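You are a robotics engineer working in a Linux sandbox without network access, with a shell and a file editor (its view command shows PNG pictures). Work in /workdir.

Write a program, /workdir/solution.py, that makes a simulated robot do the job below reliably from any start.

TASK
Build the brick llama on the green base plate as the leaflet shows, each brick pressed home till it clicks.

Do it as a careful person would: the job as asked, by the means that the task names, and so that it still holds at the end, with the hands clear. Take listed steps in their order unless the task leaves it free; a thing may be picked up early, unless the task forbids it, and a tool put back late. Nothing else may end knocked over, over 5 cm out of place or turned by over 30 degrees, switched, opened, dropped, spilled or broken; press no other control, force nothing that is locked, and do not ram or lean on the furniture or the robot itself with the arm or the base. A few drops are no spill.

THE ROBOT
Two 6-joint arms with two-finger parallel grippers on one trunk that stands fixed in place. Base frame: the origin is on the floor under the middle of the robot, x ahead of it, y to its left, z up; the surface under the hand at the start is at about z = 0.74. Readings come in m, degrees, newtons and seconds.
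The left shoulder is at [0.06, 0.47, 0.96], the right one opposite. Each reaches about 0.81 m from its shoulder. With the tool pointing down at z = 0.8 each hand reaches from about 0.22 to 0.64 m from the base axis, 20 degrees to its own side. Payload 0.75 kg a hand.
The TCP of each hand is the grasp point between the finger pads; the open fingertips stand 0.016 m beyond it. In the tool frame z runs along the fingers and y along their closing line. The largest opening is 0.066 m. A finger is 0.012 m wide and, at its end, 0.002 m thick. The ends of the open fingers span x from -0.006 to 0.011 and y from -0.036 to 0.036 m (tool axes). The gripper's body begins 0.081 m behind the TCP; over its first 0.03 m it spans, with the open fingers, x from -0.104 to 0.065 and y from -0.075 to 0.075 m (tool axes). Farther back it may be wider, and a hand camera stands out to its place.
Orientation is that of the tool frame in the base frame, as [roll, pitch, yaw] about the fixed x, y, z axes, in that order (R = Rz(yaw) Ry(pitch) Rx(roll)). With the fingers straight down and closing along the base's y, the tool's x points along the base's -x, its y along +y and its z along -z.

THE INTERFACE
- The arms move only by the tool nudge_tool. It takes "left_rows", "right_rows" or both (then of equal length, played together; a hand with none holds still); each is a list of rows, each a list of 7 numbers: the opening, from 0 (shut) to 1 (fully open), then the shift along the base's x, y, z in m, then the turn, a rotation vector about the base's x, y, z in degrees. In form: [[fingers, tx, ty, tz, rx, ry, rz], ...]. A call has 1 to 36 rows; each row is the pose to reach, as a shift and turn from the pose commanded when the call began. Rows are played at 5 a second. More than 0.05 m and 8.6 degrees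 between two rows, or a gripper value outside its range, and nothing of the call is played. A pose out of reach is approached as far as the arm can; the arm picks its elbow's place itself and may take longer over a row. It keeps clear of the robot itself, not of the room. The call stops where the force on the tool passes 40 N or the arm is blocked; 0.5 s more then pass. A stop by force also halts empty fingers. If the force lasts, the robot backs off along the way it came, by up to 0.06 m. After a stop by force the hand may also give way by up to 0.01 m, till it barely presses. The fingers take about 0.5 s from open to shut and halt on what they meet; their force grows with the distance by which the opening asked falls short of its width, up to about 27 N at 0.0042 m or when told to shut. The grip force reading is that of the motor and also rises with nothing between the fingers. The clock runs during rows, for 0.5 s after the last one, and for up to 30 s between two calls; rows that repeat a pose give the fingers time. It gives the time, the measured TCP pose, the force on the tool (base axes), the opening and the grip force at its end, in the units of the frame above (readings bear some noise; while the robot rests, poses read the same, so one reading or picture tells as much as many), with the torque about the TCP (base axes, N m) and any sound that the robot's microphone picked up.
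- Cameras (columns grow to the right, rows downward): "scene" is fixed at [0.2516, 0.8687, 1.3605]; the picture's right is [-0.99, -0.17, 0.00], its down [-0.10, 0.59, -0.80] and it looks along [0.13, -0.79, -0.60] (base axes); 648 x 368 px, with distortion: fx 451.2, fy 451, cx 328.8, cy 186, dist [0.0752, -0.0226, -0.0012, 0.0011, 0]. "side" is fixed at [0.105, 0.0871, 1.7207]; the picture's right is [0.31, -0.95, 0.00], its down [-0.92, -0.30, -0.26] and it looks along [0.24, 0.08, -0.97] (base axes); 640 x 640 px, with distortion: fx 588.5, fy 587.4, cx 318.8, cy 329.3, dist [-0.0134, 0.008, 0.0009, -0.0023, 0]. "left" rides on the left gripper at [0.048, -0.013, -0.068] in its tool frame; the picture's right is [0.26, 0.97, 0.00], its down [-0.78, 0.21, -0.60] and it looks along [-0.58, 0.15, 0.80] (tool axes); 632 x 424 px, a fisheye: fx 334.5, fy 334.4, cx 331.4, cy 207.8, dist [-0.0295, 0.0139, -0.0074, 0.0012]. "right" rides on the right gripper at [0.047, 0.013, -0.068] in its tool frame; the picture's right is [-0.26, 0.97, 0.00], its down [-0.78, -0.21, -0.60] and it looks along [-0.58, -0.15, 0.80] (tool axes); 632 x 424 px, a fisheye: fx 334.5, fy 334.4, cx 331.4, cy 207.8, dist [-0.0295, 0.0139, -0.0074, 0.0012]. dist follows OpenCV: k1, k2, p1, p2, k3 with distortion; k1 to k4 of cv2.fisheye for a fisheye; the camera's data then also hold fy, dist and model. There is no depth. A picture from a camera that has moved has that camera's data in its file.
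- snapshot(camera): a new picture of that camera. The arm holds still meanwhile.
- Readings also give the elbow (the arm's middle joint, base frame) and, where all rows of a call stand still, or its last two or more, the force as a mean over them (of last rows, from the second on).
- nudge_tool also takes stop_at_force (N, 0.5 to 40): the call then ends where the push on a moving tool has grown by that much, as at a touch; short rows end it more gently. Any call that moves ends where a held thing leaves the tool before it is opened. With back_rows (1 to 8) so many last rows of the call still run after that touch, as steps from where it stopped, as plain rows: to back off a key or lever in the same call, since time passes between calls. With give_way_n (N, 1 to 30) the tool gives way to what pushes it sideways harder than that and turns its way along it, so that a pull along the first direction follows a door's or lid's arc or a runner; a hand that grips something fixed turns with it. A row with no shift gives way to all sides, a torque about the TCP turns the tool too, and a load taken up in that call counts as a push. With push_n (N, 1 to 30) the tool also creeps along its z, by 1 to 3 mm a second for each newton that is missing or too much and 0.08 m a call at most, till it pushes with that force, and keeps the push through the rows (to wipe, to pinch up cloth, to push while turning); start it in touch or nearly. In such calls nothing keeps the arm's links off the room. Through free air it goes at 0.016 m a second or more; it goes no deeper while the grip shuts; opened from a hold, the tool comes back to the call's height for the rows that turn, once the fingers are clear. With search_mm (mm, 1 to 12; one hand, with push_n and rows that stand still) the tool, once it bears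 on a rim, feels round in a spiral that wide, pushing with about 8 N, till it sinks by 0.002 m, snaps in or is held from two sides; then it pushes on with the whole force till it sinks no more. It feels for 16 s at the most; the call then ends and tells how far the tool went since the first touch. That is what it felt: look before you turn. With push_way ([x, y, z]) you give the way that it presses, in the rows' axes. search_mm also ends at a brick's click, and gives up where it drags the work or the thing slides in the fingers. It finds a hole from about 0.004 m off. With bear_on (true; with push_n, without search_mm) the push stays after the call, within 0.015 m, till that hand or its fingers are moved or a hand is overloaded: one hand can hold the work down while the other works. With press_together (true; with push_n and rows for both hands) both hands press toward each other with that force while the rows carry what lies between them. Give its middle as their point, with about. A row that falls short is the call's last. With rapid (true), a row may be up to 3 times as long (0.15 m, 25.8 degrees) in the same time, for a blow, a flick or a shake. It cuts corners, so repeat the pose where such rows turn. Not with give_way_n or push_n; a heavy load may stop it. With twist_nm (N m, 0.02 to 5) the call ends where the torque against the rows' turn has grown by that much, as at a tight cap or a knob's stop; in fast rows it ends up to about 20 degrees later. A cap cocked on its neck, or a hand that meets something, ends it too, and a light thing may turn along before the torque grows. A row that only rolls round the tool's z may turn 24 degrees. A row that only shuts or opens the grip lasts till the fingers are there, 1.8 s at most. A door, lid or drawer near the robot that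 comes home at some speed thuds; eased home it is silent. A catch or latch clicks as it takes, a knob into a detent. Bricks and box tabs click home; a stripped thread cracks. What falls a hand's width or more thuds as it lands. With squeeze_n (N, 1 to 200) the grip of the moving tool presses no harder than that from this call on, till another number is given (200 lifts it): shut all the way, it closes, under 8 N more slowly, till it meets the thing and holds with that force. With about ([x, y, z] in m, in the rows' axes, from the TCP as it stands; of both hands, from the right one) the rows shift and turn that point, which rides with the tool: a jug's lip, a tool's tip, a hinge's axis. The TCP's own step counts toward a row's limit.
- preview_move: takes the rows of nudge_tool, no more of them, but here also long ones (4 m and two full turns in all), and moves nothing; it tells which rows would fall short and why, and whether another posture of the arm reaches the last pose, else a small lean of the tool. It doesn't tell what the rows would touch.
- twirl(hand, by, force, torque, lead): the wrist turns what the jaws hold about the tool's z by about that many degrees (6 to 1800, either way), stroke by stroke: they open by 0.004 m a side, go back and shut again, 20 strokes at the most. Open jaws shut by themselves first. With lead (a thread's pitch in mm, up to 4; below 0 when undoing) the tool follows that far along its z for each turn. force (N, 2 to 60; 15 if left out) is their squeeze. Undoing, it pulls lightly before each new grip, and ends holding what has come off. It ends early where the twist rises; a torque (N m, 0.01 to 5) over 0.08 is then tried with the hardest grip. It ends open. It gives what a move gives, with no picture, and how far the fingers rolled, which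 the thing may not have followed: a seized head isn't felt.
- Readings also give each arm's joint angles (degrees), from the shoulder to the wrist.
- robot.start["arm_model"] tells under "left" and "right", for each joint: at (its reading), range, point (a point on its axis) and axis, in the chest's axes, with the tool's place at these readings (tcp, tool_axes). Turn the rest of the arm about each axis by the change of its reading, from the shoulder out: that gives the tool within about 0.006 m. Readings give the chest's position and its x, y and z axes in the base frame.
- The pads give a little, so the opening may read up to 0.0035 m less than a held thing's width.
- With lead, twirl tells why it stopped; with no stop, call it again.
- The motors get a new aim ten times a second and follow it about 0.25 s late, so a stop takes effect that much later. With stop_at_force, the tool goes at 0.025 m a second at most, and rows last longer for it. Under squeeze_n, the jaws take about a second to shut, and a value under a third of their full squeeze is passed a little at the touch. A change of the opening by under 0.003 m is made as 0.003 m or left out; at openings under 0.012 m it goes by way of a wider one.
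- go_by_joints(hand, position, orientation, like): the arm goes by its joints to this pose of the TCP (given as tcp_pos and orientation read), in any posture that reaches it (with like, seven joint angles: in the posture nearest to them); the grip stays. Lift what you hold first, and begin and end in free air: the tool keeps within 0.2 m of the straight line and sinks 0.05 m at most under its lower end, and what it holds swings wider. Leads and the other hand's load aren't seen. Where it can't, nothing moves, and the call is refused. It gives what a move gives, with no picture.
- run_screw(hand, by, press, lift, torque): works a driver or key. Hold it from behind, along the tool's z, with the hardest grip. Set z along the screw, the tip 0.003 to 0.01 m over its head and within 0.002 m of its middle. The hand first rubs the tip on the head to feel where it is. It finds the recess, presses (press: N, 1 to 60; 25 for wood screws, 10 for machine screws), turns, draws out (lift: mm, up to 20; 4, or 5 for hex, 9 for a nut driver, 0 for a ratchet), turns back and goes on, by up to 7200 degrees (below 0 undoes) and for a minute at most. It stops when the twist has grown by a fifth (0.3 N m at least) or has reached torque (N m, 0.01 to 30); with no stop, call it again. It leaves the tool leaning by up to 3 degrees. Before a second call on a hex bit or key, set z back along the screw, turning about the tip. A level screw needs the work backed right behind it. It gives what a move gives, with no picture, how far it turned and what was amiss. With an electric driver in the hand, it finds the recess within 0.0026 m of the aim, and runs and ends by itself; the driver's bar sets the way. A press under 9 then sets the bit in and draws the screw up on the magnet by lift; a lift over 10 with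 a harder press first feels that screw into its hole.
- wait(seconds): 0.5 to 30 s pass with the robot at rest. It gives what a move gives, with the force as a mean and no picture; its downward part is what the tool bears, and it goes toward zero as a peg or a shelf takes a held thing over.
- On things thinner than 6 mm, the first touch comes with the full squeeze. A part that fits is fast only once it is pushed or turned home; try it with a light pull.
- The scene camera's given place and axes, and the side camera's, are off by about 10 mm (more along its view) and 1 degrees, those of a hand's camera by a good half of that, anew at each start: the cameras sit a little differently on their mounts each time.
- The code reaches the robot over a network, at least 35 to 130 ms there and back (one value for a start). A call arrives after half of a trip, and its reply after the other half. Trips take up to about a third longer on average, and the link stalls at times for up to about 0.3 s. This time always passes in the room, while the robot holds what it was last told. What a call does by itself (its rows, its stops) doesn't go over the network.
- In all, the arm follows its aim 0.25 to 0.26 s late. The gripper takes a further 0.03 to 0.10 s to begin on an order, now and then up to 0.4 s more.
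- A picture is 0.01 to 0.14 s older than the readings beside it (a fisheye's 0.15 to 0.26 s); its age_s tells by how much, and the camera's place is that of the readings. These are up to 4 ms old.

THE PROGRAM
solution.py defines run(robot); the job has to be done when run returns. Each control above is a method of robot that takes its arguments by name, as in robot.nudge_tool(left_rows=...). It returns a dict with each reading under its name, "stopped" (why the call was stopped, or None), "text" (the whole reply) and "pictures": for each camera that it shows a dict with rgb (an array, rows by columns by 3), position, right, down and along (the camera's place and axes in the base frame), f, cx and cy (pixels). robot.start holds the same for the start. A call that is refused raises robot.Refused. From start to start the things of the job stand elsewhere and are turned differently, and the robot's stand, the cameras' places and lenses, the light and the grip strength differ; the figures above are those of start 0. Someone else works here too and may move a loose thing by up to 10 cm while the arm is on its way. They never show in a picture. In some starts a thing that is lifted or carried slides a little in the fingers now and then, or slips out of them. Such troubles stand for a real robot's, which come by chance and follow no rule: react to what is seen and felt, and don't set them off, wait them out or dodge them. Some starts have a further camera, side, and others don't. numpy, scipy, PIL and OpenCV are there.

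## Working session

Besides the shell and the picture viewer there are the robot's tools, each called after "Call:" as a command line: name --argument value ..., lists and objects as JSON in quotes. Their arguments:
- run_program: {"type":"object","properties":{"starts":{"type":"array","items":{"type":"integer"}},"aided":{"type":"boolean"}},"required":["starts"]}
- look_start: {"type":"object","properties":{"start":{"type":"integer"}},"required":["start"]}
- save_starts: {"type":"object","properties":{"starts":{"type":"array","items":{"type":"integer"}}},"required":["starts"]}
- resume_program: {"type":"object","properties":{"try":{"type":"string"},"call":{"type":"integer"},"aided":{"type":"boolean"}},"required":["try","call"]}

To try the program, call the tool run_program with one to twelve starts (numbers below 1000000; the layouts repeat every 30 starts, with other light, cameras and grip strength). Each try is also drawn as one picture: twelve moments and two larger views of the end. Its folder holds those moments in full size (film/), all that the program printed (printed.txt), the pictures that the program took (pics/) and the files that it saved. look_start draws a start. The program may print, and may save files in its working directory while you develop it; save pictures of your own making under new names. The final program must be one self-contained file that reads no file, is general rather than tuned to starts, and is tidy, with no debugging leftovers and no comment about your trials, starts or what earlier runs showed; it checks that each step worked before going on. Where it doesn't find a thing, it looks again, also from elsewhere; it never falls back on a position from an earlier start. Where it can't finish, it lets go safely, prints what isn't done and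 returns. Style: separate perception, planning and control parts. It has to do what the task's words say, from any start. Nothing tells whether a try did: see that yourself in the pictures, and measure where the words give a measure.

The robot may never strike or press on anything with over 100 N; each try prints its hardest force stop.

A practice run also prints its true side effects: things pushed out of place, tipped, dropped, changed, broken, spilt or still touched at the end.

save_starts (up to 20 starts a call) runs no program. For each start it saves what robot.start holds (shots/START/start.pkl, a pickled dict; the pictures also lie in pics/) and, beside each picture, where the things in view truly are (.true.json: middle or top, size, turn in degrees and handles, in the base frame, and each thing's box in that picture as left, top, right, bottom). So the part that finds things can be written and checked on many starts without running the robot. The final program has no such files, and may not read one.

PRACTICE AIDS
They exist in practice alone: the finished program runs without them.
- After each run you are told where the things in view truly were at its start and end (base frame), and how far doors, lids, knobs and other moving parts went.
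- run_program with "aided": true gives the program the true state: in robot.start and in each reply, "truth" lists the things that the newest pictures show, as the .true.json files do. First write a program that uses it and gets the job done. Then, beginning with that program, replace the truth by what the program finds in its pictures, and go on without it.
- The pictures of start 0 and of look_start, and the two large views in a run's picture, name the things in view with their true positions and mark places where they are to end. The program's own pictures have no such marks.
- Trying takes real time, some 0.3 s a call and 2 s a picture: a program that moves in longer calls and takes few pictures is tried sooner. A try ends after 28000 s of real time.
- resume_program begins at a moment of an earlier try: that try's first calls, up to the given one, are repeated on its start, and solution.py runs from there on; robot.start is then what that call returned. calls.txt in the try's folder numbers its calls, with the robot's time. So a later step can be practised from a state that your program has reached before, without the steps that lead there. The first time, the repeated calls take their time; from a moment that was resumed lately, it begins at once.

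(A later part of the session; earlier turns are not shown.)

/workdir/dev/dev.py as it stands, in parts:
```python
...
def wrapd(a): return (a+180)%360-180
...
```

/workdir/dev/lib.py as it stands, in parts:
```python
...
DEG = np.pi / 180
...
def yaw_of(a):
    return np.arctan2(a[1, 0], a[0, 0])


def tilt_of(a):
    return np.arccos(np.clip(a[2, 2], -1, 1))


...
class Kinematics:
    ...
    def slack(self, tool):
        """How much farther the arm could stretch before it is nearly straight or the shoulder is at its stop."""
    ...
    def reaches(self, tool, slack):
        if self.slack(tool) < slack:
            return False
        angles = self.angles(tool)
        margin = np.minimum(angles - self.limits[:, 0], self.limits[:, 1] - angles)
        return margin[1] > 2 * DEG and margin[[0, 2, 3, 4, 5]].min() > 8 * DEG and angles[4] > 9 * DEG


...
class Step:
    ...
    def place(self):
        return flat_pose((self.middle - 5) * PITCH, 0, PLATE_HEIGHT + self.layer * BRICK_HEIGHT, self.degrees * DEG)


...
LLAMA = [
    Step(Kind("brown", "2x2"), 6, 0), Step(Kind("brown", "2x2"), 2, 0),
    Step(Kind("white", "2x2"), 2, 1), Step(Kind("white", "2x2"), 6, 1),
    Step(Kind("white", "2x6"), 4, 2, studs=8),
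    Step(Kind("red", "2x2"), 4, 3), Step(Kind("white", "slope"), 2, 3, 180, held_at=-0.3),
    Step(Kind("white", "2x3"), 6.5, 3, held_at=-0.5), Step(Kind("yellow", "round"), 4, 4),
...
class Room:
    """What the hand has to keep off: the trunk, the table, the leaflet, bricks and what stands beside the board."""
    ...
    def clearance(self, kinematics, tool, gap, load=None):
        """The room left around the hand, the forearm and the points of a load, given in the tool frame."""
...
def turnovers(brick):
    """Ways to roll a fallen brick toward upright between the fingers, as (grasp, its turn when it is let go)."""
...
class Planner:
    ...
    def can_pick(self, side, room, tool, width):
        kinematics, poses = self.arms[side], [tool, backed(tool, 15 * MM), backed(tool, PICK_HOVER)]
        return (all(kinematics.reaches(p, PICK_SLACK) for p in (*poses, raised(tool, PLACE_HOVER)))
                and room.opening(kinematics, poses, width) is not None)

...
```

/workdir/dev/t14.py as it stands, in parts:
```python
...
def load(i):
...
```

```bash
cd /workdir && cat src/a_geometry.py src/h_arm.py
```

```text
"""Builds the brick llama of the leaflet on the green base plate.

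The file has five parts: geometry, the kit, perception, planning and control.
Poses are 4x4 matrices; lengths are in metres and angles in radians.
"""
import copy
import re
from collections import Counter
from contextlib import suppress
from dataclasses import dataclass, field, replace
from functools import lru_cache
from itertools import islice

import cv2
import numpy as np
from scipy.optimize import least_squares
from scipy.spatial import ConvexHull, KDTree
from scipy.spatial.transform import Rotation

# =============================================================================
# Geometry
# =============================================================================

MM = 0.001
DEG = np.pi / 180
UP = np.array([0.0, 0.0, 1.0])


def rot(vector):
    return cv2.Rodrigues(np.asarray(vector, float))[0]


def rotvec(matrix):
    return Rotation.from_matrix(matrix[:3, :3]).as_rotvec()


def pose(position=(0, 0, 0), turn=(0, 0, 0)):
    """A pose from a position and a rotation vector or matrix."""
    result = np.eye(4)
    result[:3, :3] = turn if np.ndim(turn) == 2 else rot(turn)
    result[:3, 3] = position
    return result


def flat_pose(x, y, z, yaw):
    return pose((x, y, z), (0, 0, yaw))


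def flat_poses(rows):
    """A stack of poses from rows of x, y, z and yaw."""
    result = np.tile(np.eye(4), (len(rows), 1, 1))
    result[:, :3, :3] = Rotation.from_rotvec(rows[:, 3:] * UP).as_matrix()
    result[:, :3, 3] = rows[:, :3]
    return result


def inv(a):
    return pose(-a[:3, :3].T @ a[:3, 3], a[:3, :3].T)


def apply(a, points):
    """Points moved by a pose, or by each of a stack of poses."""
    moved = np.asarray(points) @ np.swapaxes(a[..., :3, :3], -1, -2)
    return moved + (a[:3, 3] if a.ndim == 2 else a[:, None, :3, 3])


def shifted(a, shift):
    return pose(a[:3, 3] + shift, a[:3, :3])


def raised(a, height):
    return shifted(a, height * UP)


def difference(a, b):
    """Shift and turn, in the axes of a, that lead from a to b."""
    step = inv(a) @ b
    return np.r_[step[:3, 3], rotvec(step)]


def between(a, b, share):
    turn = rot(share * rotvec(b[:3, :3] @ a[:3, :3].T))
    return pose(a[:3, 3] + share * (b[:3, 3] - a[:3, 3]), turn @ a[:3, :3])


def strides(a, b, shift, turn=7 * DEG):
    """How many steps of at most this shift and turn lead from one pose to another."""
    step = difference(a, b)
    return int(max(norm(step[:3]) / shift, norm(step[3:]) / turn)) + 1


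def yaw_of(a):
    return np.arctan2(a[1, 0], a[0, 0])


def tilt_of(a):
    return np.arccos(np.clip(a[2, 2], -1, 1))


def wrap(angle):
    return (angle + np.pi) % (2 * np.pi) - np.pi


def norm(vectors):
    return np.linalg.norm(vectors, axis=-1)


def unit(vectors):
    return vectors / (norm(vectors)[..., None] + 1e-12)


def grid(*axes):
    return np.stack(np.meshgrid(*axes, indexing="ij"), -1).reshape(-1, len(axes))


def hull_planes(corners):
    """The faces of a convex solid as rows (normal, offset), negative inside."""
    return np.unique(ConvexHull(corners).equations.round(7), axis=0)


def outside(points, planes):
    """About how far points lie outside a convex solid; negative inside."""
    return (points @ planes[:, :3].T + planes[:, 3]).max(-1)


def tool_axes(heading, lean):
    """The tool with its fingers down, leaning their tips toward the heading."""
    return rot((0, 0, heading)) @ rot((0, -lean, 0)) @ np.diag([-1.0, 1.0, -1.0])


class Kinematics:
    """An arm as waist, shoulder, elbow and a roll-pitch-roll wrist."""

    FLANGE = np.array([[0.0, 0.0, 1.0], [0.0, 1.0, 0.0], [-1.0, 0.0, 0.0]])

    def __init__(self, start, side):
        model = start["arm_model"][side]
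        chest = pose(start["chest position"], np.array(start["chest axes"]).T)
        real = [i for i, (low, high) in enumerate(model["range"]) if high > low]
        points = apply(chest, model["point"])[real]
        tool = chest @ pose(model["tcp"], rotvec(np.array(model["tool_axes"]).T))
        self.shoulder = points[1]
        self.upper = norm(points[2] - points[1])
        self.fore = norm(points[4] - points[2])
        self.hand = norm(tool[:3, 3] - points[4])
        angles = self.angles(tool)
        axes = (np.array(model["axis"]) @ chest[:3, :3].T)[real]
        signs = np.sign((self.jacobian(angles)[3:].T * axes).sum(1))
        room = (np.array(model["range"]) - np.array(model["at"])[:, None])[real] * DEG
        self.limits = np.sort(angles[:, None] + signs[:, None] * room, axis=1)

    def wrist(self, tool):
        return tool[..., :3, 3] - self.hand * tool[..., :3, 2]

    def elbow(self, angles):
        return self.shoulder + self.upper * (rot((0, 0, angles[0])) @ rot((0, angles[1], 0)))[:, 0]

    def slack(self, tool):
        """How much farther the arm could stretch before it is nearly straight or the shoulder is at its stop."""
        to = self.wrist(tool) - self.shoulder
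        out, up = norm(to[..., :2]), to[..., 2]
        lowest = 2.2 * DEG - self.limits[1, 1]
        at_stop = self.fore - np.hypot(out - self.upper * np.cos(lowest), up - self.upper * np.sin(lowest))
        straight = self.upper + self.fore - 8 * MM - norm(to)
        return np.minimum(straight, np.where((up < out * np.tan(lowest)) & (out > self.upper), at_stop, np.inf))

    def angles(self, tool):
        to = self.wrist(tool) - self.shoulder
        a, b = self.upper, self.fore
        bend = np.arccos(np.clip((to @ to - a * a - b * b) / (2 * a * b), -1, 1))
        waist = np.arctan2(to[1], to[0])
        lift = -np.arctan2(to[2], np.hypot(to[0], to[1])) - np.arctan2(b * np.sin(bend), a + b * np.cos(bend))
        w = (rot((0, 0, waist)) @ rot((0, lift + bend, 0))).T @ tool[:3, :3] @ self.FLANGE.T
        return np.array([waist, lift, bend, np.arctan2(w[1, 0], -w[2, 0]),
                         np.arccos(np.clip(w[0, 0], -1, 1)), np.arctan2(w[0, 1], w[0, 2])])

    def tool(self, angles):
        upper = rot((0, 0, angles[0])) @ rot((0, angles[1], 0))
        fore = upper @ rot((0, angles[2], 0))
        hand = fore @ rot((angles[3], 0, 0)) @ rot((0, angles[4], 0)) @ rot((angles[5], 0, 0))
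        place = self.shoulder + self.upper * upper[:, 0] + self.fore * fore[:, 0] + self.hand * hand[:, 0]
        return pose(place, hand @ self.FLANGE)

    def jacobian(self, angles):
        here = self.tool(angles)
        columns = [self.tool(angles + 1e-5 * step) for step in np.eye(6)]
        return np.array([np.r_[(c - here)[:3, 3], rotvec(c[:3, :3] @ here[:3, :3].T)] for c in columns]).T / 1e-5

    def line(self, start, goal, stride=0.03):
        """Joint angles along a straight line between two tool poses."""
        count = strides(start, goal, stride)
        return np.array([self.angles(between(start, goal, (k + 1) / count)) for k in range(count)])

    def arc(self, start, goal, stride=0.035):
        """Joint angles in even steps from one set to another."""
        stations = [self.tool(angles) for angles in np.linspace(start, goal, 7)]
        count = sum(strides(a, b, stride / 6, 1.2 * DEG) for a, b in zip(stations, stations[1:])) // 6
        return np.linspace(start, goal, max(count, int(abs(goal - start).max() / (10 * DEG)) + 1) + 1)[1:]

    def reaches(self, tool, slack):
        if self.slack(tool) < slack:
            return False
        angles = self.angles(tool)
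        margin = np.minimum(angles - self.limits[:, 0], self.limits[:, 1] - angles)
        return margin[1] > 2 * DEG and margin[[0, 2, 3, 4, 5]].min() > 8 * DEG and angles[4] > 9 * DEG


# =============================================================================
# Control
# =============================================================================

class Mishap(Exception):
    """Something did not go as planned; the scene has to be looked at again."""


class Ear:
    """Counts the clicks that the robot hears, and by them and the pops how many of the bricks are fast."""

    def __init__(self):
        self.clicks = self.fast = 0

    def listen(self, reply):
        heard = " ".join(re.findall("heard: (.*)", reply["text"]))
        self.clicks += heard.count("click")
        self.fast += heard.count("click") - heard.count("pop")


def sag(angles):
    """How far the arm's weight pulls each joint beyond its motor's aim."""
    upper, fore = np.cos(angles[1]), np.cos(angles[1] + angles[2])
    return np.array([0, 0.96 * upper + 0.87 * fore, 0.3 * fore, 0, 0, 0]) * DEG


def slop(angles):
    """How far friction keeps each joint behind while it turns."""
    return np.array([0.12, 0.32, 0.34, 0.14, 0.12, 0.16]) * DEG + sag(angles) * [0, 0.58, 0, 0, 0, 0]


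class Arm:
    """One arm with its camera. It moves to true poses in spite of its joints' sag, slop and offsets."""

    STILL = np.array([0.02, 0.03, 0.03, 0.08, 0.05, 0.1]) * DEG
    RUN_IN = np.array([0.5, 0.7, 0.7, 1.0, 1.0, 1.0]) * DEG
    DEAD_ZONE = np.array([0, 0.8, 0.2, 0, 0, 0]) * DEG
    STIFFNESS = np.array([5.3, 4.3, 9.0, 2.0, 2.0, 2.0]) / DEG

    def __init__(self, robot, side, ear):
        self.robot, self.side, self.ear = robot, side, ear
        self.kinematics = Kinematics(robot.start, side)
        self.read(robot.start)
        self.nominal = inv(self.kinematics.tool(self.angles)) @ camera_pose(robot.start["pictures"][side])
        self.eye = Eye(self.kinematics, self.nominal)
        self.aim = self.angles - 0.75 * sag(self.angles)
        self.landings = 0
        self.opening = FULL_GAP

    def read(self, reply):
        turn = Rotation.from_euler("xyz", reply[f"{self.side}_orientation"], degrees=True).as_matrix()
        self.angles = self.kinematics.angles(pose(reply[f"{self.side}_tcp_pos"], turn))
        self.gap = reply[f"{self.side}_finger_gap"]
        self.force = np.array(reply[f"{self.side}_ft_force"])
        self.reply = reply

    def call(self, control, **arguments):
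        reply = control(**arguments)
        self.ear.listen(reply)
        return reply

    @property
    def tool(self):
        return self.eye.tool(self.angles)

    def snapshot(self):
        return self.call(self.robot.snapshot, camera=self.side)["pictures"][self.side]

    def picture(self, data, angles, gap):
        tool = self.eye.tool(angles)
        return Picture(data, self.eye.camera(angles), [solid @ inv(tool) for solid in finger_solids(gap)])

    def look(self):
        return self.picture(self.snapshot(), self.angles, self.gap)

    def foresee(self, tool):
        """A stand-in for a picture from that tool pose, which tells what would be in sight."""
        return self.picture(self.robot.start["pictures"][self.side], self.kinematics.angles(tool) - self.eye.offsets, self.gap)

    def play(self, aims):
        """Sends the motors' aims through these joint angles."""
        before = previous = self.kinematics.tool(self.aim)
        poses = []
        for a, b in zip([self.aim, *aims], aims):
            goal = self.kinematics.tool(b)
            count = strides(previous, goal, 0.045, 8 * DEG)
            poses += [self.kinematics.tool(a + (b - a) * (k + 1) / count) for k in range(count)]
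            previous = goal
        for first in range(0, len(poses), 36):
            batch = poses[first:first + 36]
            self.send([[self.opening / FULL_GAP, *(p - before)[:3, 3], *rotvec(p[:3, :3] @ before[:3, :3].T) / DEG]
                       for p in batch], batch[-1])
            before = batch[-1]
        self.aim = aims[-1]

    def send(self, rows, goal):
        """Plays rows that end at the goal. If the arm stops or falls short, its aim is taken from its readings."""
        try:
            self.read(self.call(self.robot.nudge_tool, **{f"{self.side}_rows": rows}))
        except self.robot.Refused as refusal:
            trouble = str(refusal)
        else:
            trouble = self.reply["stopped"]
            if "out of reach" in self.reply["text"]:
                self.landings = 0
                if strides(goal, self.kinematics.tool(self.angles - sag(self.angles)), 15 * MM, 3 * DEG) > 1:
                    trouble = trouble or "the pose is out of reach"
        if trouble:
            self.aim, self.landings = self.angles - 0.5 * sag(self.angles), 0
            raise Mishap(f"the {self.side} arm did not get there: {trouble}")

    def lead(self, path):
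        """Motor aims for a path of true joint angles: each joint is led by its slop, taken up before it turns."""
        aims, here = [], self.angles
        side = np.clip((self.aim + sag(here) - here) / slop(here), -1, 1)
        for goal in np.array(path) - self.eye.offsets:
            moves = abs(goal - here) > self.STILL
            new_side = np.where(moves, np.sign(goal - here), side)
            if (abs(new_side - side) > 1)[1:3].any():
                aims.append(here - sag(here) + new_side * slop(here))
            here, side = np.where(moves, goal, here), new_side
            aims.append(here - sag(here) + side * slop(here))
        return aims

    def follow(self, path, ease=(0.45, 0.15, 0, 0)):
        """Moves through true joint angles, slowing toward the last."""
        before = path[-2] if len(path) > 1 else self.angles + self.eye.offsets
        self.play(self.lead([*path[:-1], *(path[-1] + share * (before - path[-1]) for share in ease)]))

    def straight(self, goal, stride=0.015):
        self.follow(self.kinematics.line(self.tool, goal, stride))

    def land(self, goal, origin, touching=False):
        """Comes to the goal from the shift origin, with a slight turn that keeps every joint sliding to the end.

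        In free air, what is left to go then tells where the motors truly aim.
        """
        angles = self.kinematics.angles(goal)
        turns = grid(*[np.array([-1.2, -0.7, -0.35, 0.35, 0.7, 1.2]) * DEG] * 3)
        runs = np.c_[np.tile(-origin, (len(turns), 1)), turns] @ np.linalg.inv(self.kinematics.jacobian(angles)).T
        unfit = (np.log(abs(runs) / self.RUN_IN + 1e-9) ** 2).sum(1) + 100 * (runs[:, 1] < 0)
        run = runs[unfit.argmin()]
        path = self.kinematics.line(self.tool, self.kinematics.tool(angles - run), 0.012)
        self.follow([*path, path[-1], angles], (1, 0.9, 0.7, 0.45, 0.2, 0, 0))
        if not touching:
            self.landings += 1
            gain = max(1 / self.landings, 0.4)
            self.aim = self.aim + gain * np.clip(self.angles + self.eye.offsets - angles, -gain * 2 * DEG, gain * 2 * DEG)

    def grip(self, opening, rows=3):
        self.opening = min(opening, FULL_GAP)
        self.play([self.aim] * rows)

    def press(self, force, point, rows=5):
        """Winds each joint up by just what makes the tool bear with that force on that point."""
        wrench = np.r_[force, np.cross(point - self.tool[:3, 3], force)]
        torques = wrench @ self.kinematics.jacobian(self.angles + self.eye.offsets)
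        aim = self.angles - sag(self.angles) + torques / self.STIFFNESS + self.DEAD_ZONE * np.sign(torques)
        with suppress(Mishap):
            self.play([*np.linspace(self.aim, aim, rows + 1)[1:], aim, aim])

    def relax(self):
        """Takes all the wind-up out of the joints, without moving them."""
        aim = self.angles - sag(self.angles)
        self.play([*np.linspace(self.aim, aim, 3)[1:], aim])
```

```bash
cd /workdir && cat src/f_scene.py; cat dev/dev.py; cat dev/plain.py; cat dev/res.sh; cat dev/build.sh; ls runs/036_start33 | head -30
```

```text
CLOTH_Z = 0.784
BULKY_Z = 0.820


def board_planes(points):
    """Upright planes round points that are given by x and y."""
    return np.insert(hull_planes(points), 2, 0, axis=1)


class Scene:
    """What is known of the table: the loose bricks, the plate with what is built on it, the board, the leaflet."""

    CELL = 4 * MM

    def __init__(self):
        self.loose = []
        self.built = []
        self.plate = None
        self.plate_seen = False
        self.board = board_planes(grid(*AREA.T))
        self.leaflet_x = 0.62
        self.heights = np.full((1, 1), BULKY_Z)

    @property
    def to_do(self):
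        return LLAMA[len(self.built):]

    def missing(self):
        """The kinds of brick of which fewer are known than are still needed."""
        return list(Counter(step.kind for step in self.to_do) - Counter(thing.kind for thing in self.loose))

    def model(self, built=None):
        """The plate and the bricks on it, as shapes with their poses."""
        parts = [] if self.plate is None else model_parts(self.built if built is None else built)
        return [(shape, self.plate @ place) for shape, place in parts]

    def on_board(self, points, margin):
        return outside(points * [1, 1, 0], self.board) < -margin

    def height_under(self, points):
        """How high the things beside the board may stand under these points."""
        cells = np.clip(((points[:, :2] - AREA[0]) / self.CELL).astype(int), 0, np.array(self.heights.shape) - 1)
        return self.heights[tuple(cells.T)]

    def map_table(self, pictures):
        """Finds the blue board, the leaflet's foot where the board passes out of sight, and bulky bystanders."""
        xs, ys = (np.arange(low, high + 0.05, self.CELL) for low, high in AREA.T)
        cells = grid(xs, ys, [BOARD_Z])
        seen, blue, bulky, cloth = np.zeros((4, len(cells)), bool)
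        for picture in pictures:
            rgb = sample(picture.image, picture.project(cells))
            clear = picture.shows(cells) & (norm(cells - picture.eye[:3, 3]) < 0.45)
            blue |= clear & (norm(hue_of(rgb) - picture.cast) < 0.14)
            colours = picture.colours(rgb)
            bulky |= clear & np.isin(colours, ("board", "yellow", "green"))
            cloth |= clear & (colours == "teal")
            seen |= clear

        def blobs(mask, size):
            return cv2.morphologyEx(mask.reshape(len(xs), -1).astype(np.uint8), cv2.MORPH_OPEN, np.ones((size, size)))

        count, labels = cv2.connectedComponents(blobs(blue, 3), connectivity=4)
        if count < 2:
            return
        board = labels == 1 + np.bincount(labels.ravel())[1:].argmax()
        columns = board[:, board.sum(0) > 0.5 * board.sum(0).max()]
        self.leaflet_x = xs[-1] - np.median(columns[::-1].argmax(0)) * self.CELL
        front = cells[board.ravel() & (cells[:, 0] < self.leaflet_x), :2]
        self.board = board_planes(front)
        beside = ~self.on_board(cells, -20 * MM) & (cells[:, 0] < self.leaflet_x)
        high = cv2.dilate(blobs(bulky & beside, 8), np.ones((9, 9)))
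        low = cv2.dilate(blobs((cloth | ~seen) & beside, 6), np.ones((19, 19))) & beside.reshape(high.shape)
        self.heights = np.select([high > 0, low > 0], [BULKY_Z, CLOTH_Z], BOARD_Z)

    def gap_to_model(self, thing):
        """How far the inside of a brick is from the plate and the llama; negative where they would overlap."""
        filling = apply(thing.place, thing.kind.shape.filling)
        return min((outside(apply(inv(place), filling), shape.planes).min() for shape, place in self.model()), default=1)

    def lies_on_model(self, thing):
        return thing.middle[2] > BOARD_Z + 10 * MM + PLATE_HEIGHT / 2 and self.gap_to_model(thing) < 10 * MM

    def plausible(self, thing):
        return (thing.quality > 0.4 and thing.evidence > 18 and thing.view > 0.12 and thing.middle[2] > TABLE_Z
                and AREA[0, 0] < thing.middle[0] < self.leaflet_x and self.gap_to_model(thing) > -1 * MM)

    def masked(self, picture):
        """The picture with the plate and the bricks on it counted as in the way."""
        return picture.behind(shape.planes @ inv(place) for shape, place in self.model())

    def learn(self, picture, found):
        """Takes in and gives back the bricks of a picture; drops known ones that it plainly shows to be gone."""
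        for old in list(self.loose):
            filling = apply(old.place, old.kind.shape.filling)
            others = [t.planes for t in self.loose if not t.overlaps(old)]
            if picture.shows(filling).mean() > 0.5 and norm(old.middle - picture.eye[:3, 3]) < 0.3:
                again = refined(picture, fitted(picture, old.kind, old.place))
                found = found + [again]
                if again.quality < 0.4 and again.view > 0.4:
                    found += find_things(picture, [old.kind], old.middle, 0.03 + old.kind.shape.half[0])
                if again.quality < 0.2 and again.view > 0.4 and picture.behind(others).shows(filling).mean() > 0.7:
                    self.loose.remove(old)
        new = apart(filter(self.plausible, found), lambda thing: thing.evidence)
        self.loose = apart(new + self.loose, lambda t: t.evidence * t.view * (1 if t in new else 0.7))
        return new

    def look_over(self, picture, centre, radius, fallen=()):
        """Learns the bricks in a square of the table; the kinds under fallen may lie on a side or on the llama."""
        kinds = list({step.kind: None for step in self.to_do})
        found = find_things(self.masked(picture), kinds, centre, radius, fallen)
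        if fallen and self.plate_seen and norm(self.plate[:2, 3] - centre[:2]) < radius + 0.05:
            found += self.strays(picture, fallen)
        return self.learn(self.masked(picture), found)

    def strays(self, picture, kinds):
        """Bricks of these kinds that have come down on the plate or on the llama."""
        model, found = fit_model(picture, self.built, self.plate), []
        for layer in range(self.built[-1].layer + 2 if self.built else 1):
            floor = self.plate[2, 3] + PLATE_HEIGHT + STUD_HEIGHT + layer * BRICK_HEIGHT
            found += find_things(self.masked(picture), kinds, self.plate[:3, 3], 0.11, kinds, floor)
        return [thing for thing in found if self.lies_on_model(thing) and not covers(picture, thing, model)]

    def locate_plate(self, pictures, guesses):
        """Finds the plate near one of the guesses; tells whether it did."""
        fit = find_model(pictures, self.built, guesses)
        if fit.quality() > 0.4 and fit.evidence() > 30:
            self.plate, self.plate_seen = fit.place, True
            return True
        return False

    def track_plate(self, picture):
        """Follows the plate in a close picture; tells whether it is still there. A mere glimpse counts for little."""
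        outline = model_outline(self.built)
        glimpse = len(picture.visible(outline, self.plate).points) < 100
        if glimpse:
            fit = fit_outline([(picture, outline)], self.plate, spread(0.7, 0.5, 0.2, 0.4), (3, 2, 2))
        else:
            fit = fit_model(picture, self.built, self.plate)
        if fit.quality() > 0.35:
            self.plate = fit.place
        return glimpse or fit.quality() > 0.35

    def search_plate(self, picture):
        """Looks for the plate all over a picture; tells whether it was found."""
        overhead = Overhead(picture, np.maximum(picture.eye[:2, 3] - 0.25, AREA[0]),
                            np.minimum(picture.eye[:2, 3] + 0.25, AREA[1]), BOARD_Z)
        green = overhead.clear & (picture.colours(overhead.image) == PLATE.colour)
        green[int((self.leaflet_x - overhead.low[0]) / MM):] = False
        if green.sum() < 1500:
            return False
        middle = overhead.low + np.median(np.argwhere(green), 0) * MM
        matches = overhead.search(PLATE.shape, middle, 60 * MM)[:2]
        return self.locate_plate([picture], [place @ turn for _, place in matches for turn in PLATE.shape.alike()])

    def absent(self, picture):
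        """The steps whose bricks a picture of the llama ought to show and does not."""
        fit = find_model([picture], self.built, [self.plate])
        parts = [fit.seen.owners == number + 1 for number in range(len(self.built))]
        return [step for step, part in zip(self.built, parts) if part.sum() > 30 and fit.quality(part) < 0.2]
from t6 import *
import os,lib,traceback
LOG=[];T0=time.time()
OUT=[]
def note(*a): OUT.append(' '.join(map(str,a)));print(OUT[-1],file=open('notes.txt','a'))
lib.print=note
def f1(d): return ' '.join('%.1f'%v for v in np.r_[d[:3]*1e3,d[3:]/DEG])
class DArm(Arm):
    tag='';n=0
    def play(s,aims):
        a0=s.angles.copy()
        try: super().play(aims)
        finally:
            DArm.clock=s.reply['clock']
            LOG.append(dict(kind='move',side=s.side,a0=a0,aims=np.array(aims),a=s.angles.copy(),F=s.reply[s.side+'_ft_force'],gap=s.gap,text=s.reply['text'],tool=s.tool))
    def call(s,control,**kw):
        rep=super().call(control,**kw);DArm.clock=rep.get('clock',getattr(DArm,'clock',0));ex=[e for e in extra(rep) if 'picture' not in e]
        if 'camera' in kw: DArm.truth=rep.get('truth');ex=[e for e in ex if 'heard' in e]
        if ex: note('    t%.0f'%DArm.clock,[f.name for f in traceback.extract_stack() if f.filename.endswith('lib.py') and f.name not in('play','send','follow','call')][-1],[e[:200] for e in ex])
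        return rep
    def land(s,goal,origin,touching=False):
        super().land(goal,origin,touching);DArm.le=(s.tool-goal)[:3,3]*1e3;LOG[-1]['land']=(touching,DArm.le)
    def press(s,force,point,**kw):
        super().press(force,point,**kw)
        if norm(force)>2: note('    press %.0f'%norm(force),s.force,'gap',s.gap)
    def look(s):
        p=super().look();DArm.n+=1;DArm.last=p;q=copy.copy(p);q.image=cv2.imencode('.png',np.uint8(p.image+0.5))[1]
        LOG.append(dict(kind='pic',n=DArm.n,pic=q,tool=s.tool,state=copy.deepcopy((DArm.b.scene.plate,len(DArm.b.scene.built),DArm.b.load and (DArm.b.load.kind,DArm.b.load.place),[(t.kind,t.place) for t in DArm.b.scene.loose])),truth=DArm.truth));return p
QS={}
_fh=lib.fit_held
def fh(*a):
    f=_fh(*a);QS['held']=f.quality();d=difference(a[3],f.place)
    if f.quality()<0.4 or norm(d[:3])>2*MM or norm(d[3:])>3*DEG: note('    held #%d q%.2f moved'%(DArm.n,f.quality()),f1(d))
    return f
lib.fit_held=fh
class Abort(Exception): pass
LIMIT=dict(real=1700,mishaps=6,moves=60,sweeps=4)
class Counting:
    def __init__(s,r): s.r=r;s.calls=0;s.start=r.start;s.Refused=r.Refused
    def __getattr__(s,k):
        f=getattr(s.r,k)
        def g(**kw):
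            if time.time()-T0>LIMIT['real'] or sum(l.startswith('Mishap') for l in OUT)>=LIMIT['mishaps']: raise Abort()
            s.calls+=1;return f(**kw)
        return g
lib.Arm=DArm
class DBuilder(Builder):
    def __init__(s,robot):
        s.robot=Counting(robot);super().__init__(s.robot);DArm.b=s
    def misalignment(s,step):
        p=s.scene.plate;e=super().misalignment(step);d=difference(p,s.scene.plate);note('  #%d'%DArm.n,f1(difference(s.scene.plate@step.place,s.arm.tool@s.load.place)),'q%.0f'%(QS['held']*100),'pl',f1(d) if norm(d[:3])>1.2*MM or norm(d[3:])>0.6*DEG else '');return e
    def release(s,room):
        super().release(room)
        if s.watch and len(s.scene.built)>6: tower(s)
    watch=False
    def sweep(s,done):
        s.dump('state_%03d.pkl'%s.robot.calls);note('sweep c%d'%s.robot.calls,'missing',list(map(str,s.scene.missing())),s.scene.plate_seen);LIMIT['sweeps']-=1
        if LIMIT['sweeps']<0: raise Abort()
        super().sweep(done)
    def look_at(s,spot,heading):
        p=super().look_at(spot,heading);note('  look #%d'%DArm.n if p else '  no view',(spot[:2]*1e3).round(),'missing',list(map(str,s.scene.missing())),s.scene.plate_seen);return p
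    def dump(s,name):
        rs=[a.robot for a in s.arms.values()];r=s.robot;s.robot=None
        for a in s.arms.values(): a.robot=None;a.reply={k:v for k,v in a.reply.items() if k!='pictures'}
        s.ncalls=r.calls;pickle.dump(s,open(name,'wb'));s.robot=r
        for a in s.arms.values(): a.robot=r
    @staticmethod
    def resume(robot,name):
        s=pickle.load(open(name,'rb'));s.robot=Counting(robot);s.robot.calls=s.ncalls;DArm.b=s
        s.scene.built=LLAMA[:len(s.scene.built)]
        if not hasattr(s,"ear"): s.ear=Ear();s.ear.fast=len(s.scene.built)
        for a in s.arms.values(): a.robot=s.robot;a.ear=s.ear
        return s
    def carry_out(s,m):
        s.dump('state_%03d.pkl'%s.robot.calls)
        LIMIT['moves']-=1
        if LIMIT['moves']<0: raise Abort()
        note('c%d t%.0f r%.0f'%(s.robot.calls,getattr(DArm,'clock',0),time.time()-T0),m.side,m.brick.kind if m.brick else 'PLATE','step %d'%LLAMA.index(m.step) if m.step else 'stage','lean %.0f skew %.0f'%(m.grasp.lean/DEG,m.grasp.skew/DEG),(m.place[:2,3]*1e3).round(),'->',(m.goal[:2,3]*1e3).round(),'head %.0f'%wrapd(yaw_of(m.goal@m.grasp.tool)/DEG+180))
        super().carry_out(m)
    def survey(s):
        shots=super().survey()
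        for a in s.arms.values(): note('cal',a.eye.errors[:6]/DEG,fmt(a.eye.errors[6:]))
        note('misfit %.2f'%s.misfit,'leaflet %.3f'%s.scene.leaflet_x,'missing',list(map(str,s.scene.missing())),'n',len(s.scene.loose),'plate',None if s.scene.plate is None else (s.scene.plate[:3,3]*1e3,yaw_of(s.scene.plate)/DEG))
        pickle.dump(shots,open('shots.pkl','wb'));return shots
def wrapd(a): return (a+180)%360-180
def save():
    pickle.dump(LOG,open('log.pkl','wb'))
    print('moves',sum(l[0]=='c' and l[1]!='a' for l in OUT),'pics',DArm.n,'pops',sum('pop' in l for l in OUT),'looks',sum('look #' in l for l in OUT),'real %.0f'%(time.time()-T0));print('\n'.join([l[:130] for l in OUT if l.startswith(('Mishap','DONE','The')) or 'thud' in l][-8:]))
def unpack(e):
    p=copy.copy(e['pic']);p.image=np.float32(cv2.imdecode(p.image,1));return p
def drive(b,survey=True):
    try: b.build();b.withdraw();note('DONE',len(b.scene.built))
    except Abort: note('The run was aborted',len(b.scene.built))
    except Exception: traceback.print_exc(limit=-3,file=sys.stdout)
    save();sys.stdout.flush()
def tower(b,cam='scene'):
    tr=b.robot.snapshot(camera=cam).get('truth') or []
    note('   truth',' '.join('%s:%.0f,%.0f,%.0f/%s'%(str(tkind(t)).replace(' ',''),*(np.array(t['centre'])*1e3),t['tilt']) for t in sorted(tr,key=lambda t:t['centre'][2]) if tkind(t) and t['centre'][2]>0.8 and 'red' not in t['name'] and 'round' not in t['name']))
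def anti(brick):
    shape,axes=brick.kind.shape,brick.place[:3,:3];tilt=tilt_of(brick.place)
    lines=[unit(np.cross(axes[:,2],UP))] if tilt>20*DEG else [axes[:,0],axes[:,1]]
    point=np.r_[brick.middle[:2],max(brick.middle[2]-5*MM,BOARD_Z+3*MM)]
    for line in lines:
        width=np.ptp(shape.corners@axes.T@line)
        for sign,lean in grid([1,-1],LEANS[abs(LEANS)>20*DEG]):
            heading=np.arctan2(sign*line[1],sign*line[0])-np.pi/2;g=grasp_at(point,heading,lean,width)
            turn=tool_axes(heading,lean-78*DEG*np.sign(lean))@g.tool[:3,:3].T@axes
            if width<50*MM and tilt_of(turn)>tilt+60*DEG: yield replace(g,tool=inv(brick.place)@g.tool),turn
def scramble(b,names):
    """dev only: tips bricks over (a name twice: upside down)"""
    keep=lib.turnovers;last=None
    for name in names:
        lib.turnovers=anti
        c=sorted([t for t in b.scene.loose if str(t.kind)==name],key=lambda t:(t.upright,norm(t.middle[:2]-[0.38,0.15])))
        m=next(filter(None,(b.planner.turn_over(t) for t in c)),None);lib.turnovers=keep
        if m is None: note('no way to tip',name);continue
        try: b.carry_out(m)
        except Mishap as e: note('scramble mishap',e);b.recover()
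        LIMIT['sweeps']+=1;b.sweep(lambda:not b.scene.missing())
        note('  now',[(str(t.kind),(t.middle*1e3).round().tolist(),round(tilt_of(t.place)/DEG),round(t.quality,2),round(t.evidence)) for t in b.scene.loose if not t.upright])
def inject(plan):
    """dev only: lets the load go during the nth loaded travel, at that share of the way"""
    count=[0];keep=DBuilder.travel
    def travel(s,goal):
        if s.load and len(s.load.parts)==1:
            count[0]+=1
            if count[0] in plan:
                arm=s.arm;path=Room(s.scene).route(arm.kinematics,arm.tool,goal,s.load.width,s.load.points())
                arm.follow(path[:max(2,int(len(path)*plan[count[0]]))]);arm.grip(s.load.width+5*MM,rows=2);arm.grip(0,rows=4)
                note('INJECT drop',s.load.kind,(arm.tool[:3,3]*1e3).round());raise Mishap('dropped on purpose')
        keep(s,goal)
    DBuilder.travel=travel;LIMIT.update(real=3000,mishaps=16,sweeps=16)
import sys; sys.path.insert(0,'/workdir/dev')
from dev import *
def run(robot):
    drive(DBuilder(robot))
#!/bin/bash
# res.sh RUN CALL [extra python]
cat > /workdir/solution.py <<EOF
import sys; sys.path.insert(0,'/workdir/dev')
from dev import *
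def run(robot):
    b=DBuilder.resume(robot,'/workdir/runs/$1/state_$2.pkl')
    ${3:-pass}
    drive(b)
EOF
#!/bin/bash
cd /workdir; cat src/*.py > dev/lib.py; python3 -m py_compile dev/lib.py
calls.txt
film
film.png
log.pkl
notes.txt
pics
printed.txt
shots.pkl
solution.py
state_032.pkl
state_034.pkl
state_036.pkl
state_047.pkl
state_058.pkl
state_060.pkl
state_080.pkl
state_099.pkl
state_108.pkl
state_112.pkl
state_123.pkl
state_141.pkl
state_161.pkl
state_170.pkl
state_176.pkl
state_186.pkl
state_211.pkl
state_229.pkl
state_238.pkl
state_240.pkl
state_250.pkl
```

```bash
cd /workdir && cat > dev/t50.py <<'EOF'
from dev import *
import lib
for f in ['runs/036_start33/state_266.pkl','runs/036_start52/state_073.pkl']:
    b=pickle.load(open('/workdir/'+f,'rb'));b.scene.built=LLAMA[:len(b.scene.built)]
    p=b.planner;sc=b.scene
    print(f,len(sc.built),'plate',sc.plate[:3,3].round(3),'leaflet',sc.leaflet_x)
    for t in sc.loose: print('  ',t.kind,(t.middle*1e3).round(),'tilt %.0f'%(tilt_of(t.place)/DEG),'up-axis',t.place[:3,2].round(2),'x-axis',t.place[:3,0].round(2),round(t.quality,2),round(t.evidence))
    for t in sc.loose:
        if t.upright: continue
        room=Room(sc,[t])
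        for g,turn in turnovers(t):
            tool=t.place@g.tool
            print('    lean %.0f head %.0f'%(g.lean/DEG,wrapd(yaw_of(tool)/DEG+180)),'-> tilt %.0f'%(tilt_of(turn)/DEG),[(s,round(float(k.slack(tool))*1e3),k.reaches(tool,0.001),round(room.clearance(k,tool,g.width+0.007)*1e3,1),p.can_pick(s,room,tool,g.width)) for s,k in p.arms.items()])
EOF
cd dev && python3 t50.py; tail -30 ../runs/036_start33/notes.txt | cut -c1-150 | head -5; grep -v look ../runs/036_start52/notes.txt | tail -30 | cut -c1-150
```

```text
runs/036_start33/state_266.pkl 6 plate [0.43 0.07 0.75] leaflet 0.6520000000000005
   white slope [317. -82. 755.] tilt 139 up-axis [-0.58  0.31 -0.76] x-axis [ 0.67 -0.35 -0.65] 0.78 71
   white 2x3 [566. 208. 756.] tilt 0 up-axis [-0.  0.  1.] x-axis [ 0.12  0.99 -0.  ] 0.7 90
   beige 2x3 [ 490. -126.  756.] tilt 1 up-axis [-0.01  0.01  1.  ] x-axis [ 0.69  0.72 -0.  ] 0.64 77
   yellow round [272. -18. 756.] tilt 1 up-axis [ 0.02 -0.    1.  ] x-axis [ 0.96  0.28 -0.01] 0.7 65
   pink 2x2 [577. 272. 755.] tilt 0 up-axis [-0.01 -0.    1.  ] x-axis [0.88 0.48 0.01] 0.79 85
   white 2x2 [557.  21. 755.] tilt 0 up-axis [-0.  0.  1.] x-axis [0.98 0.19 0.  ] 0.75 77
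   white slope [589. 107. 755.] tilt 0 up-axis [-0.    0.01  1.  ] x-axis [-0.27  0.96 -0.01] 0.64 48
   brown 1x2 [327. 191. 756.] tilt 0 up-axis [0. 0. 1.] x-axis [ 0.44  0.9  -0.  ] 0.68 35
    lean 24 head -28 -> tilt 73 [('right', 121, np.True_, np.float64(3.2), False), ('left', 46, np.True_, np.float64(3.2), False)]
    lean 24 head -28 -> tilt 61 [('right', 121, np.True_, np.float64(3.2), False), ('left', 46, np.True_, np.float64(3.2), False)]
    lean 30 head -28 -> tilt 73 [('right', 116, np.True_, np.float64(-5.3), False), ('left', 57, np.True_, np.float64(-5.3), False)]
    lean 30 head -28 -> tilt 61 [('right', 116, np.True_, np.float64(-5.3), False), ('left', 57, np.True_, np.float64(-5.3), False)]
    lean 35 head -28 -> tilt 73 [('right', 110, np.True_, np.float64(-20.2), False), ('left', 65, np.True_, np.float64(-20.2), False)]
    lean 35 head -28 -> tilt 61 [('right', 110, np.True_, np.float64(-20.2), False), ('left', 65, np.True_, np.float64(-20.2), False)]
    lean 40 head -28 -> tilt 73 [('right', 102, np.True_, np.float64(-33.8), False), ('left', 70, np.True_, np.float64(-33.8), False)]
    lean 40 head -28 -> tilt 61 [('right', 102, np.True_, np.float64(-33.8), False), ('left', 70, np.True_, np.float64(-33.8), False)]
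    lean 44 head -28 -> tilt 73 [('right', 95, np.True_, np.float64(-43.8), False), ('left', 72, np.True_, np.float64(-43.8), False)]
    lean 44 head -28 -> tilt 61 [('right', 95, np.True_, np.float64(-43.8), False), ('left', 72, np.True_, np.float64(-43.8), False)]
    lean 48 head -28 -> tilt 73 [('right', 88, np.True_, np.float64(-53.0), False), ('left', 73, np.True_, np.float64(-53.0), False)]
    lean 48 head -28 -> tilt 61 [('right', 88, np.True_, np.float64(-53.0), False), ('left', 73, np.True_, np.float64(-53.0), False)]
    lean -24 head 152 -> tilt 73 [('right', 120, np.True_, np.float64(-4.5), False), ('left', 50, np.True_, np.float64(-4.5), False)]
    lean -24 head 152 -> tilt 61 [('right', 120, np.True_, np.float64(-4.5), False), ('left', 50, np.True_, np.float64(-4.5), False)]
    lean -30 head 152 -> tilt 73 [('right', 113, np.True_, np.float64(-12.4), False), ('left', 61, np.True_, np.float64(-12.4), False)]
    lean -30 head 152 -> tilt 61 [('right', 113, np.True_, np.float64(-12.4), False), ('left', 61, np.True_, np.float64(-12.4), False)]
    lean -35 head 152 -> tilt 73 [('right', 107, np.True_, np.float64(-25.9), False), ('left', 67, np.True_, np.float64(-25.9), False)]
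    lean -35 head 152 -> tilt 61 [('right', 107, np.True_, np.float64(-25.9), False), ('left', 67, np.True_, np.float64(-25.9), False)]
    lean -40 head 152 -> tilt 73 [('right', 99, np.True_, np.float64(-39.2), False), ('left', 71, np.True_, np.float64(-39.2), False)]
    lean -40 head 152 -> tilt 61 [('right', 99, np.True_, np.float64(-39.2), False), ('left', 71, np.True_, np.float64(-39.2), False)]
runs/036_start52/state_073.pkl 1 plate [0.44 0.06 0.75] leaflet 0.6560000000000005
   white 2x6 [500. 251. 756.] tilt 1 up-axis [-0.01  0.01  1.  ] x-axis [ 0.05  1.   -0.01] 0.73 164
   beige 2x3 [ 479. -131.  756.] tilt 0 up-axis [0. 0. 1.] x-axis [ 1.    0.06 -0.  ] 0.66 78
   white 2x3 [592.  46. 755.] tilt 0 up-axis [ 0. -0.  1.] x-axis [-0.51  0.86  0.  ] 0.78 92
   white 2x2 [364. 105. 756.] tilt 0 up-axis [0. 0. 1.] x-axis [ 0.86  0.51 -0.  ] 0.76 73
   white slope [300. 258. 757.] tilt 0 up-axis [-0.   -0.01  1.  ] x-axis [0.7  0.71 0.01] 0.79 67
   brown 2x2 [543. -10. 761.] tilt 90 up-axis [ 0.26 -0.97  0.01] x-axis [0.97 0.26 0.01] 0.54 44
   white 2x2 [327. -20. 757.] tilt 0 up-axis [ 0. -0.  1.] x-axis [0.34 0.94 0.  ] 0.72 67
   red 2x2 [312. 111. 755.] tilt 0 up-axis [-0.    0.01  1.  ] x-axis [ 0.2   0.98 -0.01] 0.71 70
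   white 2x2 [274.  34. 757.] tilt 0 up-axis [0. 0. 1.] x-axis [ 0.26  0.96 -0.  ] 0.65 60
   yellow round [551. 142. 754.] tilt 1 up-axis [-0.02  0.    1.  ] x-axis [0.28 0.96 0.  ] 0.62 51
   white slope [432. 266. 756.] tilt 0 up-axis [ 0.01 -0.    1.  ] x-axis [-0.27 -0.96 -0.  ] 0.66 52
   pink 2x2 [354. 254. 756.] tilt 1 up-axis [ 0.02 -0.01  1.  ] x-axis [ 1.    0.03 -0.02] 0.67 60
   brown 1x2 [371. 173. 755.] tilt 0 up-axis [0.   0.01 1.  ] x-axis [-0.93  0.36 -0.  ] 0.65 32
    lean 24 head 105 -> tilt 24 [('right', -37, False, np.float64(9.3), False), ('left', -157, False, np.float64(9.3), False)]
    lean 24 head 105 -> tilt 12 [('right', -37, False, np.float64(9.3), False), ('left', -157, False, np.float64(9.3), False)]
    lean 30 head 105 -> tilt 24 [('right', -32, False, np.float64(9.3), False), ('left', -176, False, np.float64(9.3), False)]
    lean 30 head 105 -> tilt 12 [('right', -32, False, np.float64(9.3), False), ('left', -176, False, np.float64(9.3), False)]
    lean 35 head 105 -> tilt 24 [('right', -29, False, np.float64(9.2), False), ('left', -192, False, np.float64(9.2), False)]
    lean 35 head 105 -> tilt 12 [('right', -29, False, np.float64(9.2), False), ('left', -192, False, np.float64(9.2), False)]
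    lean 40 head 105 -> tilt 24 [('right', -27, False, np.float64(9.1), False), ('left', -207, False, np.float64(9.1), False)]
    lean 40 head 105 -> tilt 12 [('right', -27, False, np.float64(9.1), False), ('left', -207, False, np.float64(9.1), False)]
    lean 44 head 105 -> tilt 24 [('right', -27, False, np.float64(9.1), False), ('left', -218, False, np.float64(9.1), False)]
    lean 44 head 105 -> tilt 12 [('right', -27, False, np.float64(9.1), False), ('left', -218, False, np.float64(9.1), False)]
    lean 48 head 105 -> tilt 24 [('right', -28, False, np.float64(9.0), False), ('left', -230, False, np.float64(9.0), False)]
    lean 48 head 105 -> tilt 12 [('right', -28, False, np.float64(9.0), False), ('left', -230, False, np.float64(9.0), False)]
    lean -24 head -75 -> tilt 24 [('right', -35, False, np.float64(9.8), False), ('left', -164, False, np.float64(9.8), False)]
    lean -24 head -75 -> tilt 12 [('right', -35, False, np.float64(9.8), False), ('left', -164, False, np.float64(9.8), False)]
    lean -30 head -75 -> tilt 24 [('right', -31, False, np.float64(9.8), False), ('left', -183, False, np.float64(9.8), False)]
    lean -30 head -75 -> tilt 12 [('right', -31, False, np.float64(9.8), False), ('left', -183, False, np.float64(9.8), False)]
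    lean -35 head -75 -> tilt 24 [('right', -28, False, np.float64(9.8), False), ('left', -198, False, np.float64(9.8), False)]
    lean -35 head -75 -> tilt 12 [('right', -28, False, np.float64(9.8), False), ('left', -198, False, np.float64(9.8), False)]
    lean -40 head -75 -> tilt 24 [('right', -27, False, np.float64(9.8), False), ('left', -213, False, np.float64(9.8), False)]
    lean -40 head -75 -> tilt 12 [('right', -27, False, np.float64(9.8), False), ('left', -213, False, np.float64(9.8), False)]
  look #93 [320.  20.] missing [] True
  look #94 [ 490. -150.] missing [] True
  look #95 [490.  20.] missing [] True
  look #96 [320. 190.] missing [] True
  look #97 [490. 190.] missing [] True
cal [-0.67 -0.18  0.07  3.1   0.07 -0.67]   0.13   0.48   0.99  -0.16   0.36   0.23
cal [ 0.87  0.07  0.05 -1.11  1.22  0.82]   0.77   0.41   1.27  -0.26  -0.24  -0.32
misfit 1.43 leaflet 0.656 missing [] n 14 plate (array([437.15,  58.44, 745.75]), np.float64(89.25887583977462))
c32 t102 r245 left brown 2x2 step 0 lean 0 skew 0 [342.  45.] -> [437.  74.] head -91
  #3 1.6 0.5 9.3 0.5 0.3 -0.3 q65 pl 
  #4 -0.0 0.0 3.3 0.0 0.1 -0.0 q63 pl 
    t161 press ['heard: click']
    press 18 [ 5.1 -6.3 16.8] gap 0.0304
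  #5 -0.0 0.1 0.1 -0.1 0.4 0.0 q61 pl 
c50 t167 r308 left brown 2x2 step 1 lean 8 skew 0 [560. 197.] -> [436.  11.] head -91
INJECT drop brown 2x2 [473.  69. 847.]
Mishap: dropped on purpose.
sweep c59 missing ['brown 2x2'] True
c61 t192 r344 left brown 2x2 stage lean -24 skew 0 [512.  78.] -> [542.  -6.] head -70
    held #9 q0.62 moved -1.5 -0.5 -1.3 -0.4 1.6 -0.4
sweep c71 missing ['brown 2x2'] True
sweep c73 missing [] True
sweep c93 missing [] True
sweep c115 missing [] True
sweep c139 missing [] True
sweep c159 missing [] True
sweep c181 missing [] True
sweep c205 missing [] True
sweep c225 missing [] True
sweep c247 missing [] True
sweep c271 missing [] True
sweep c291 missing [] True
DONE 1
```

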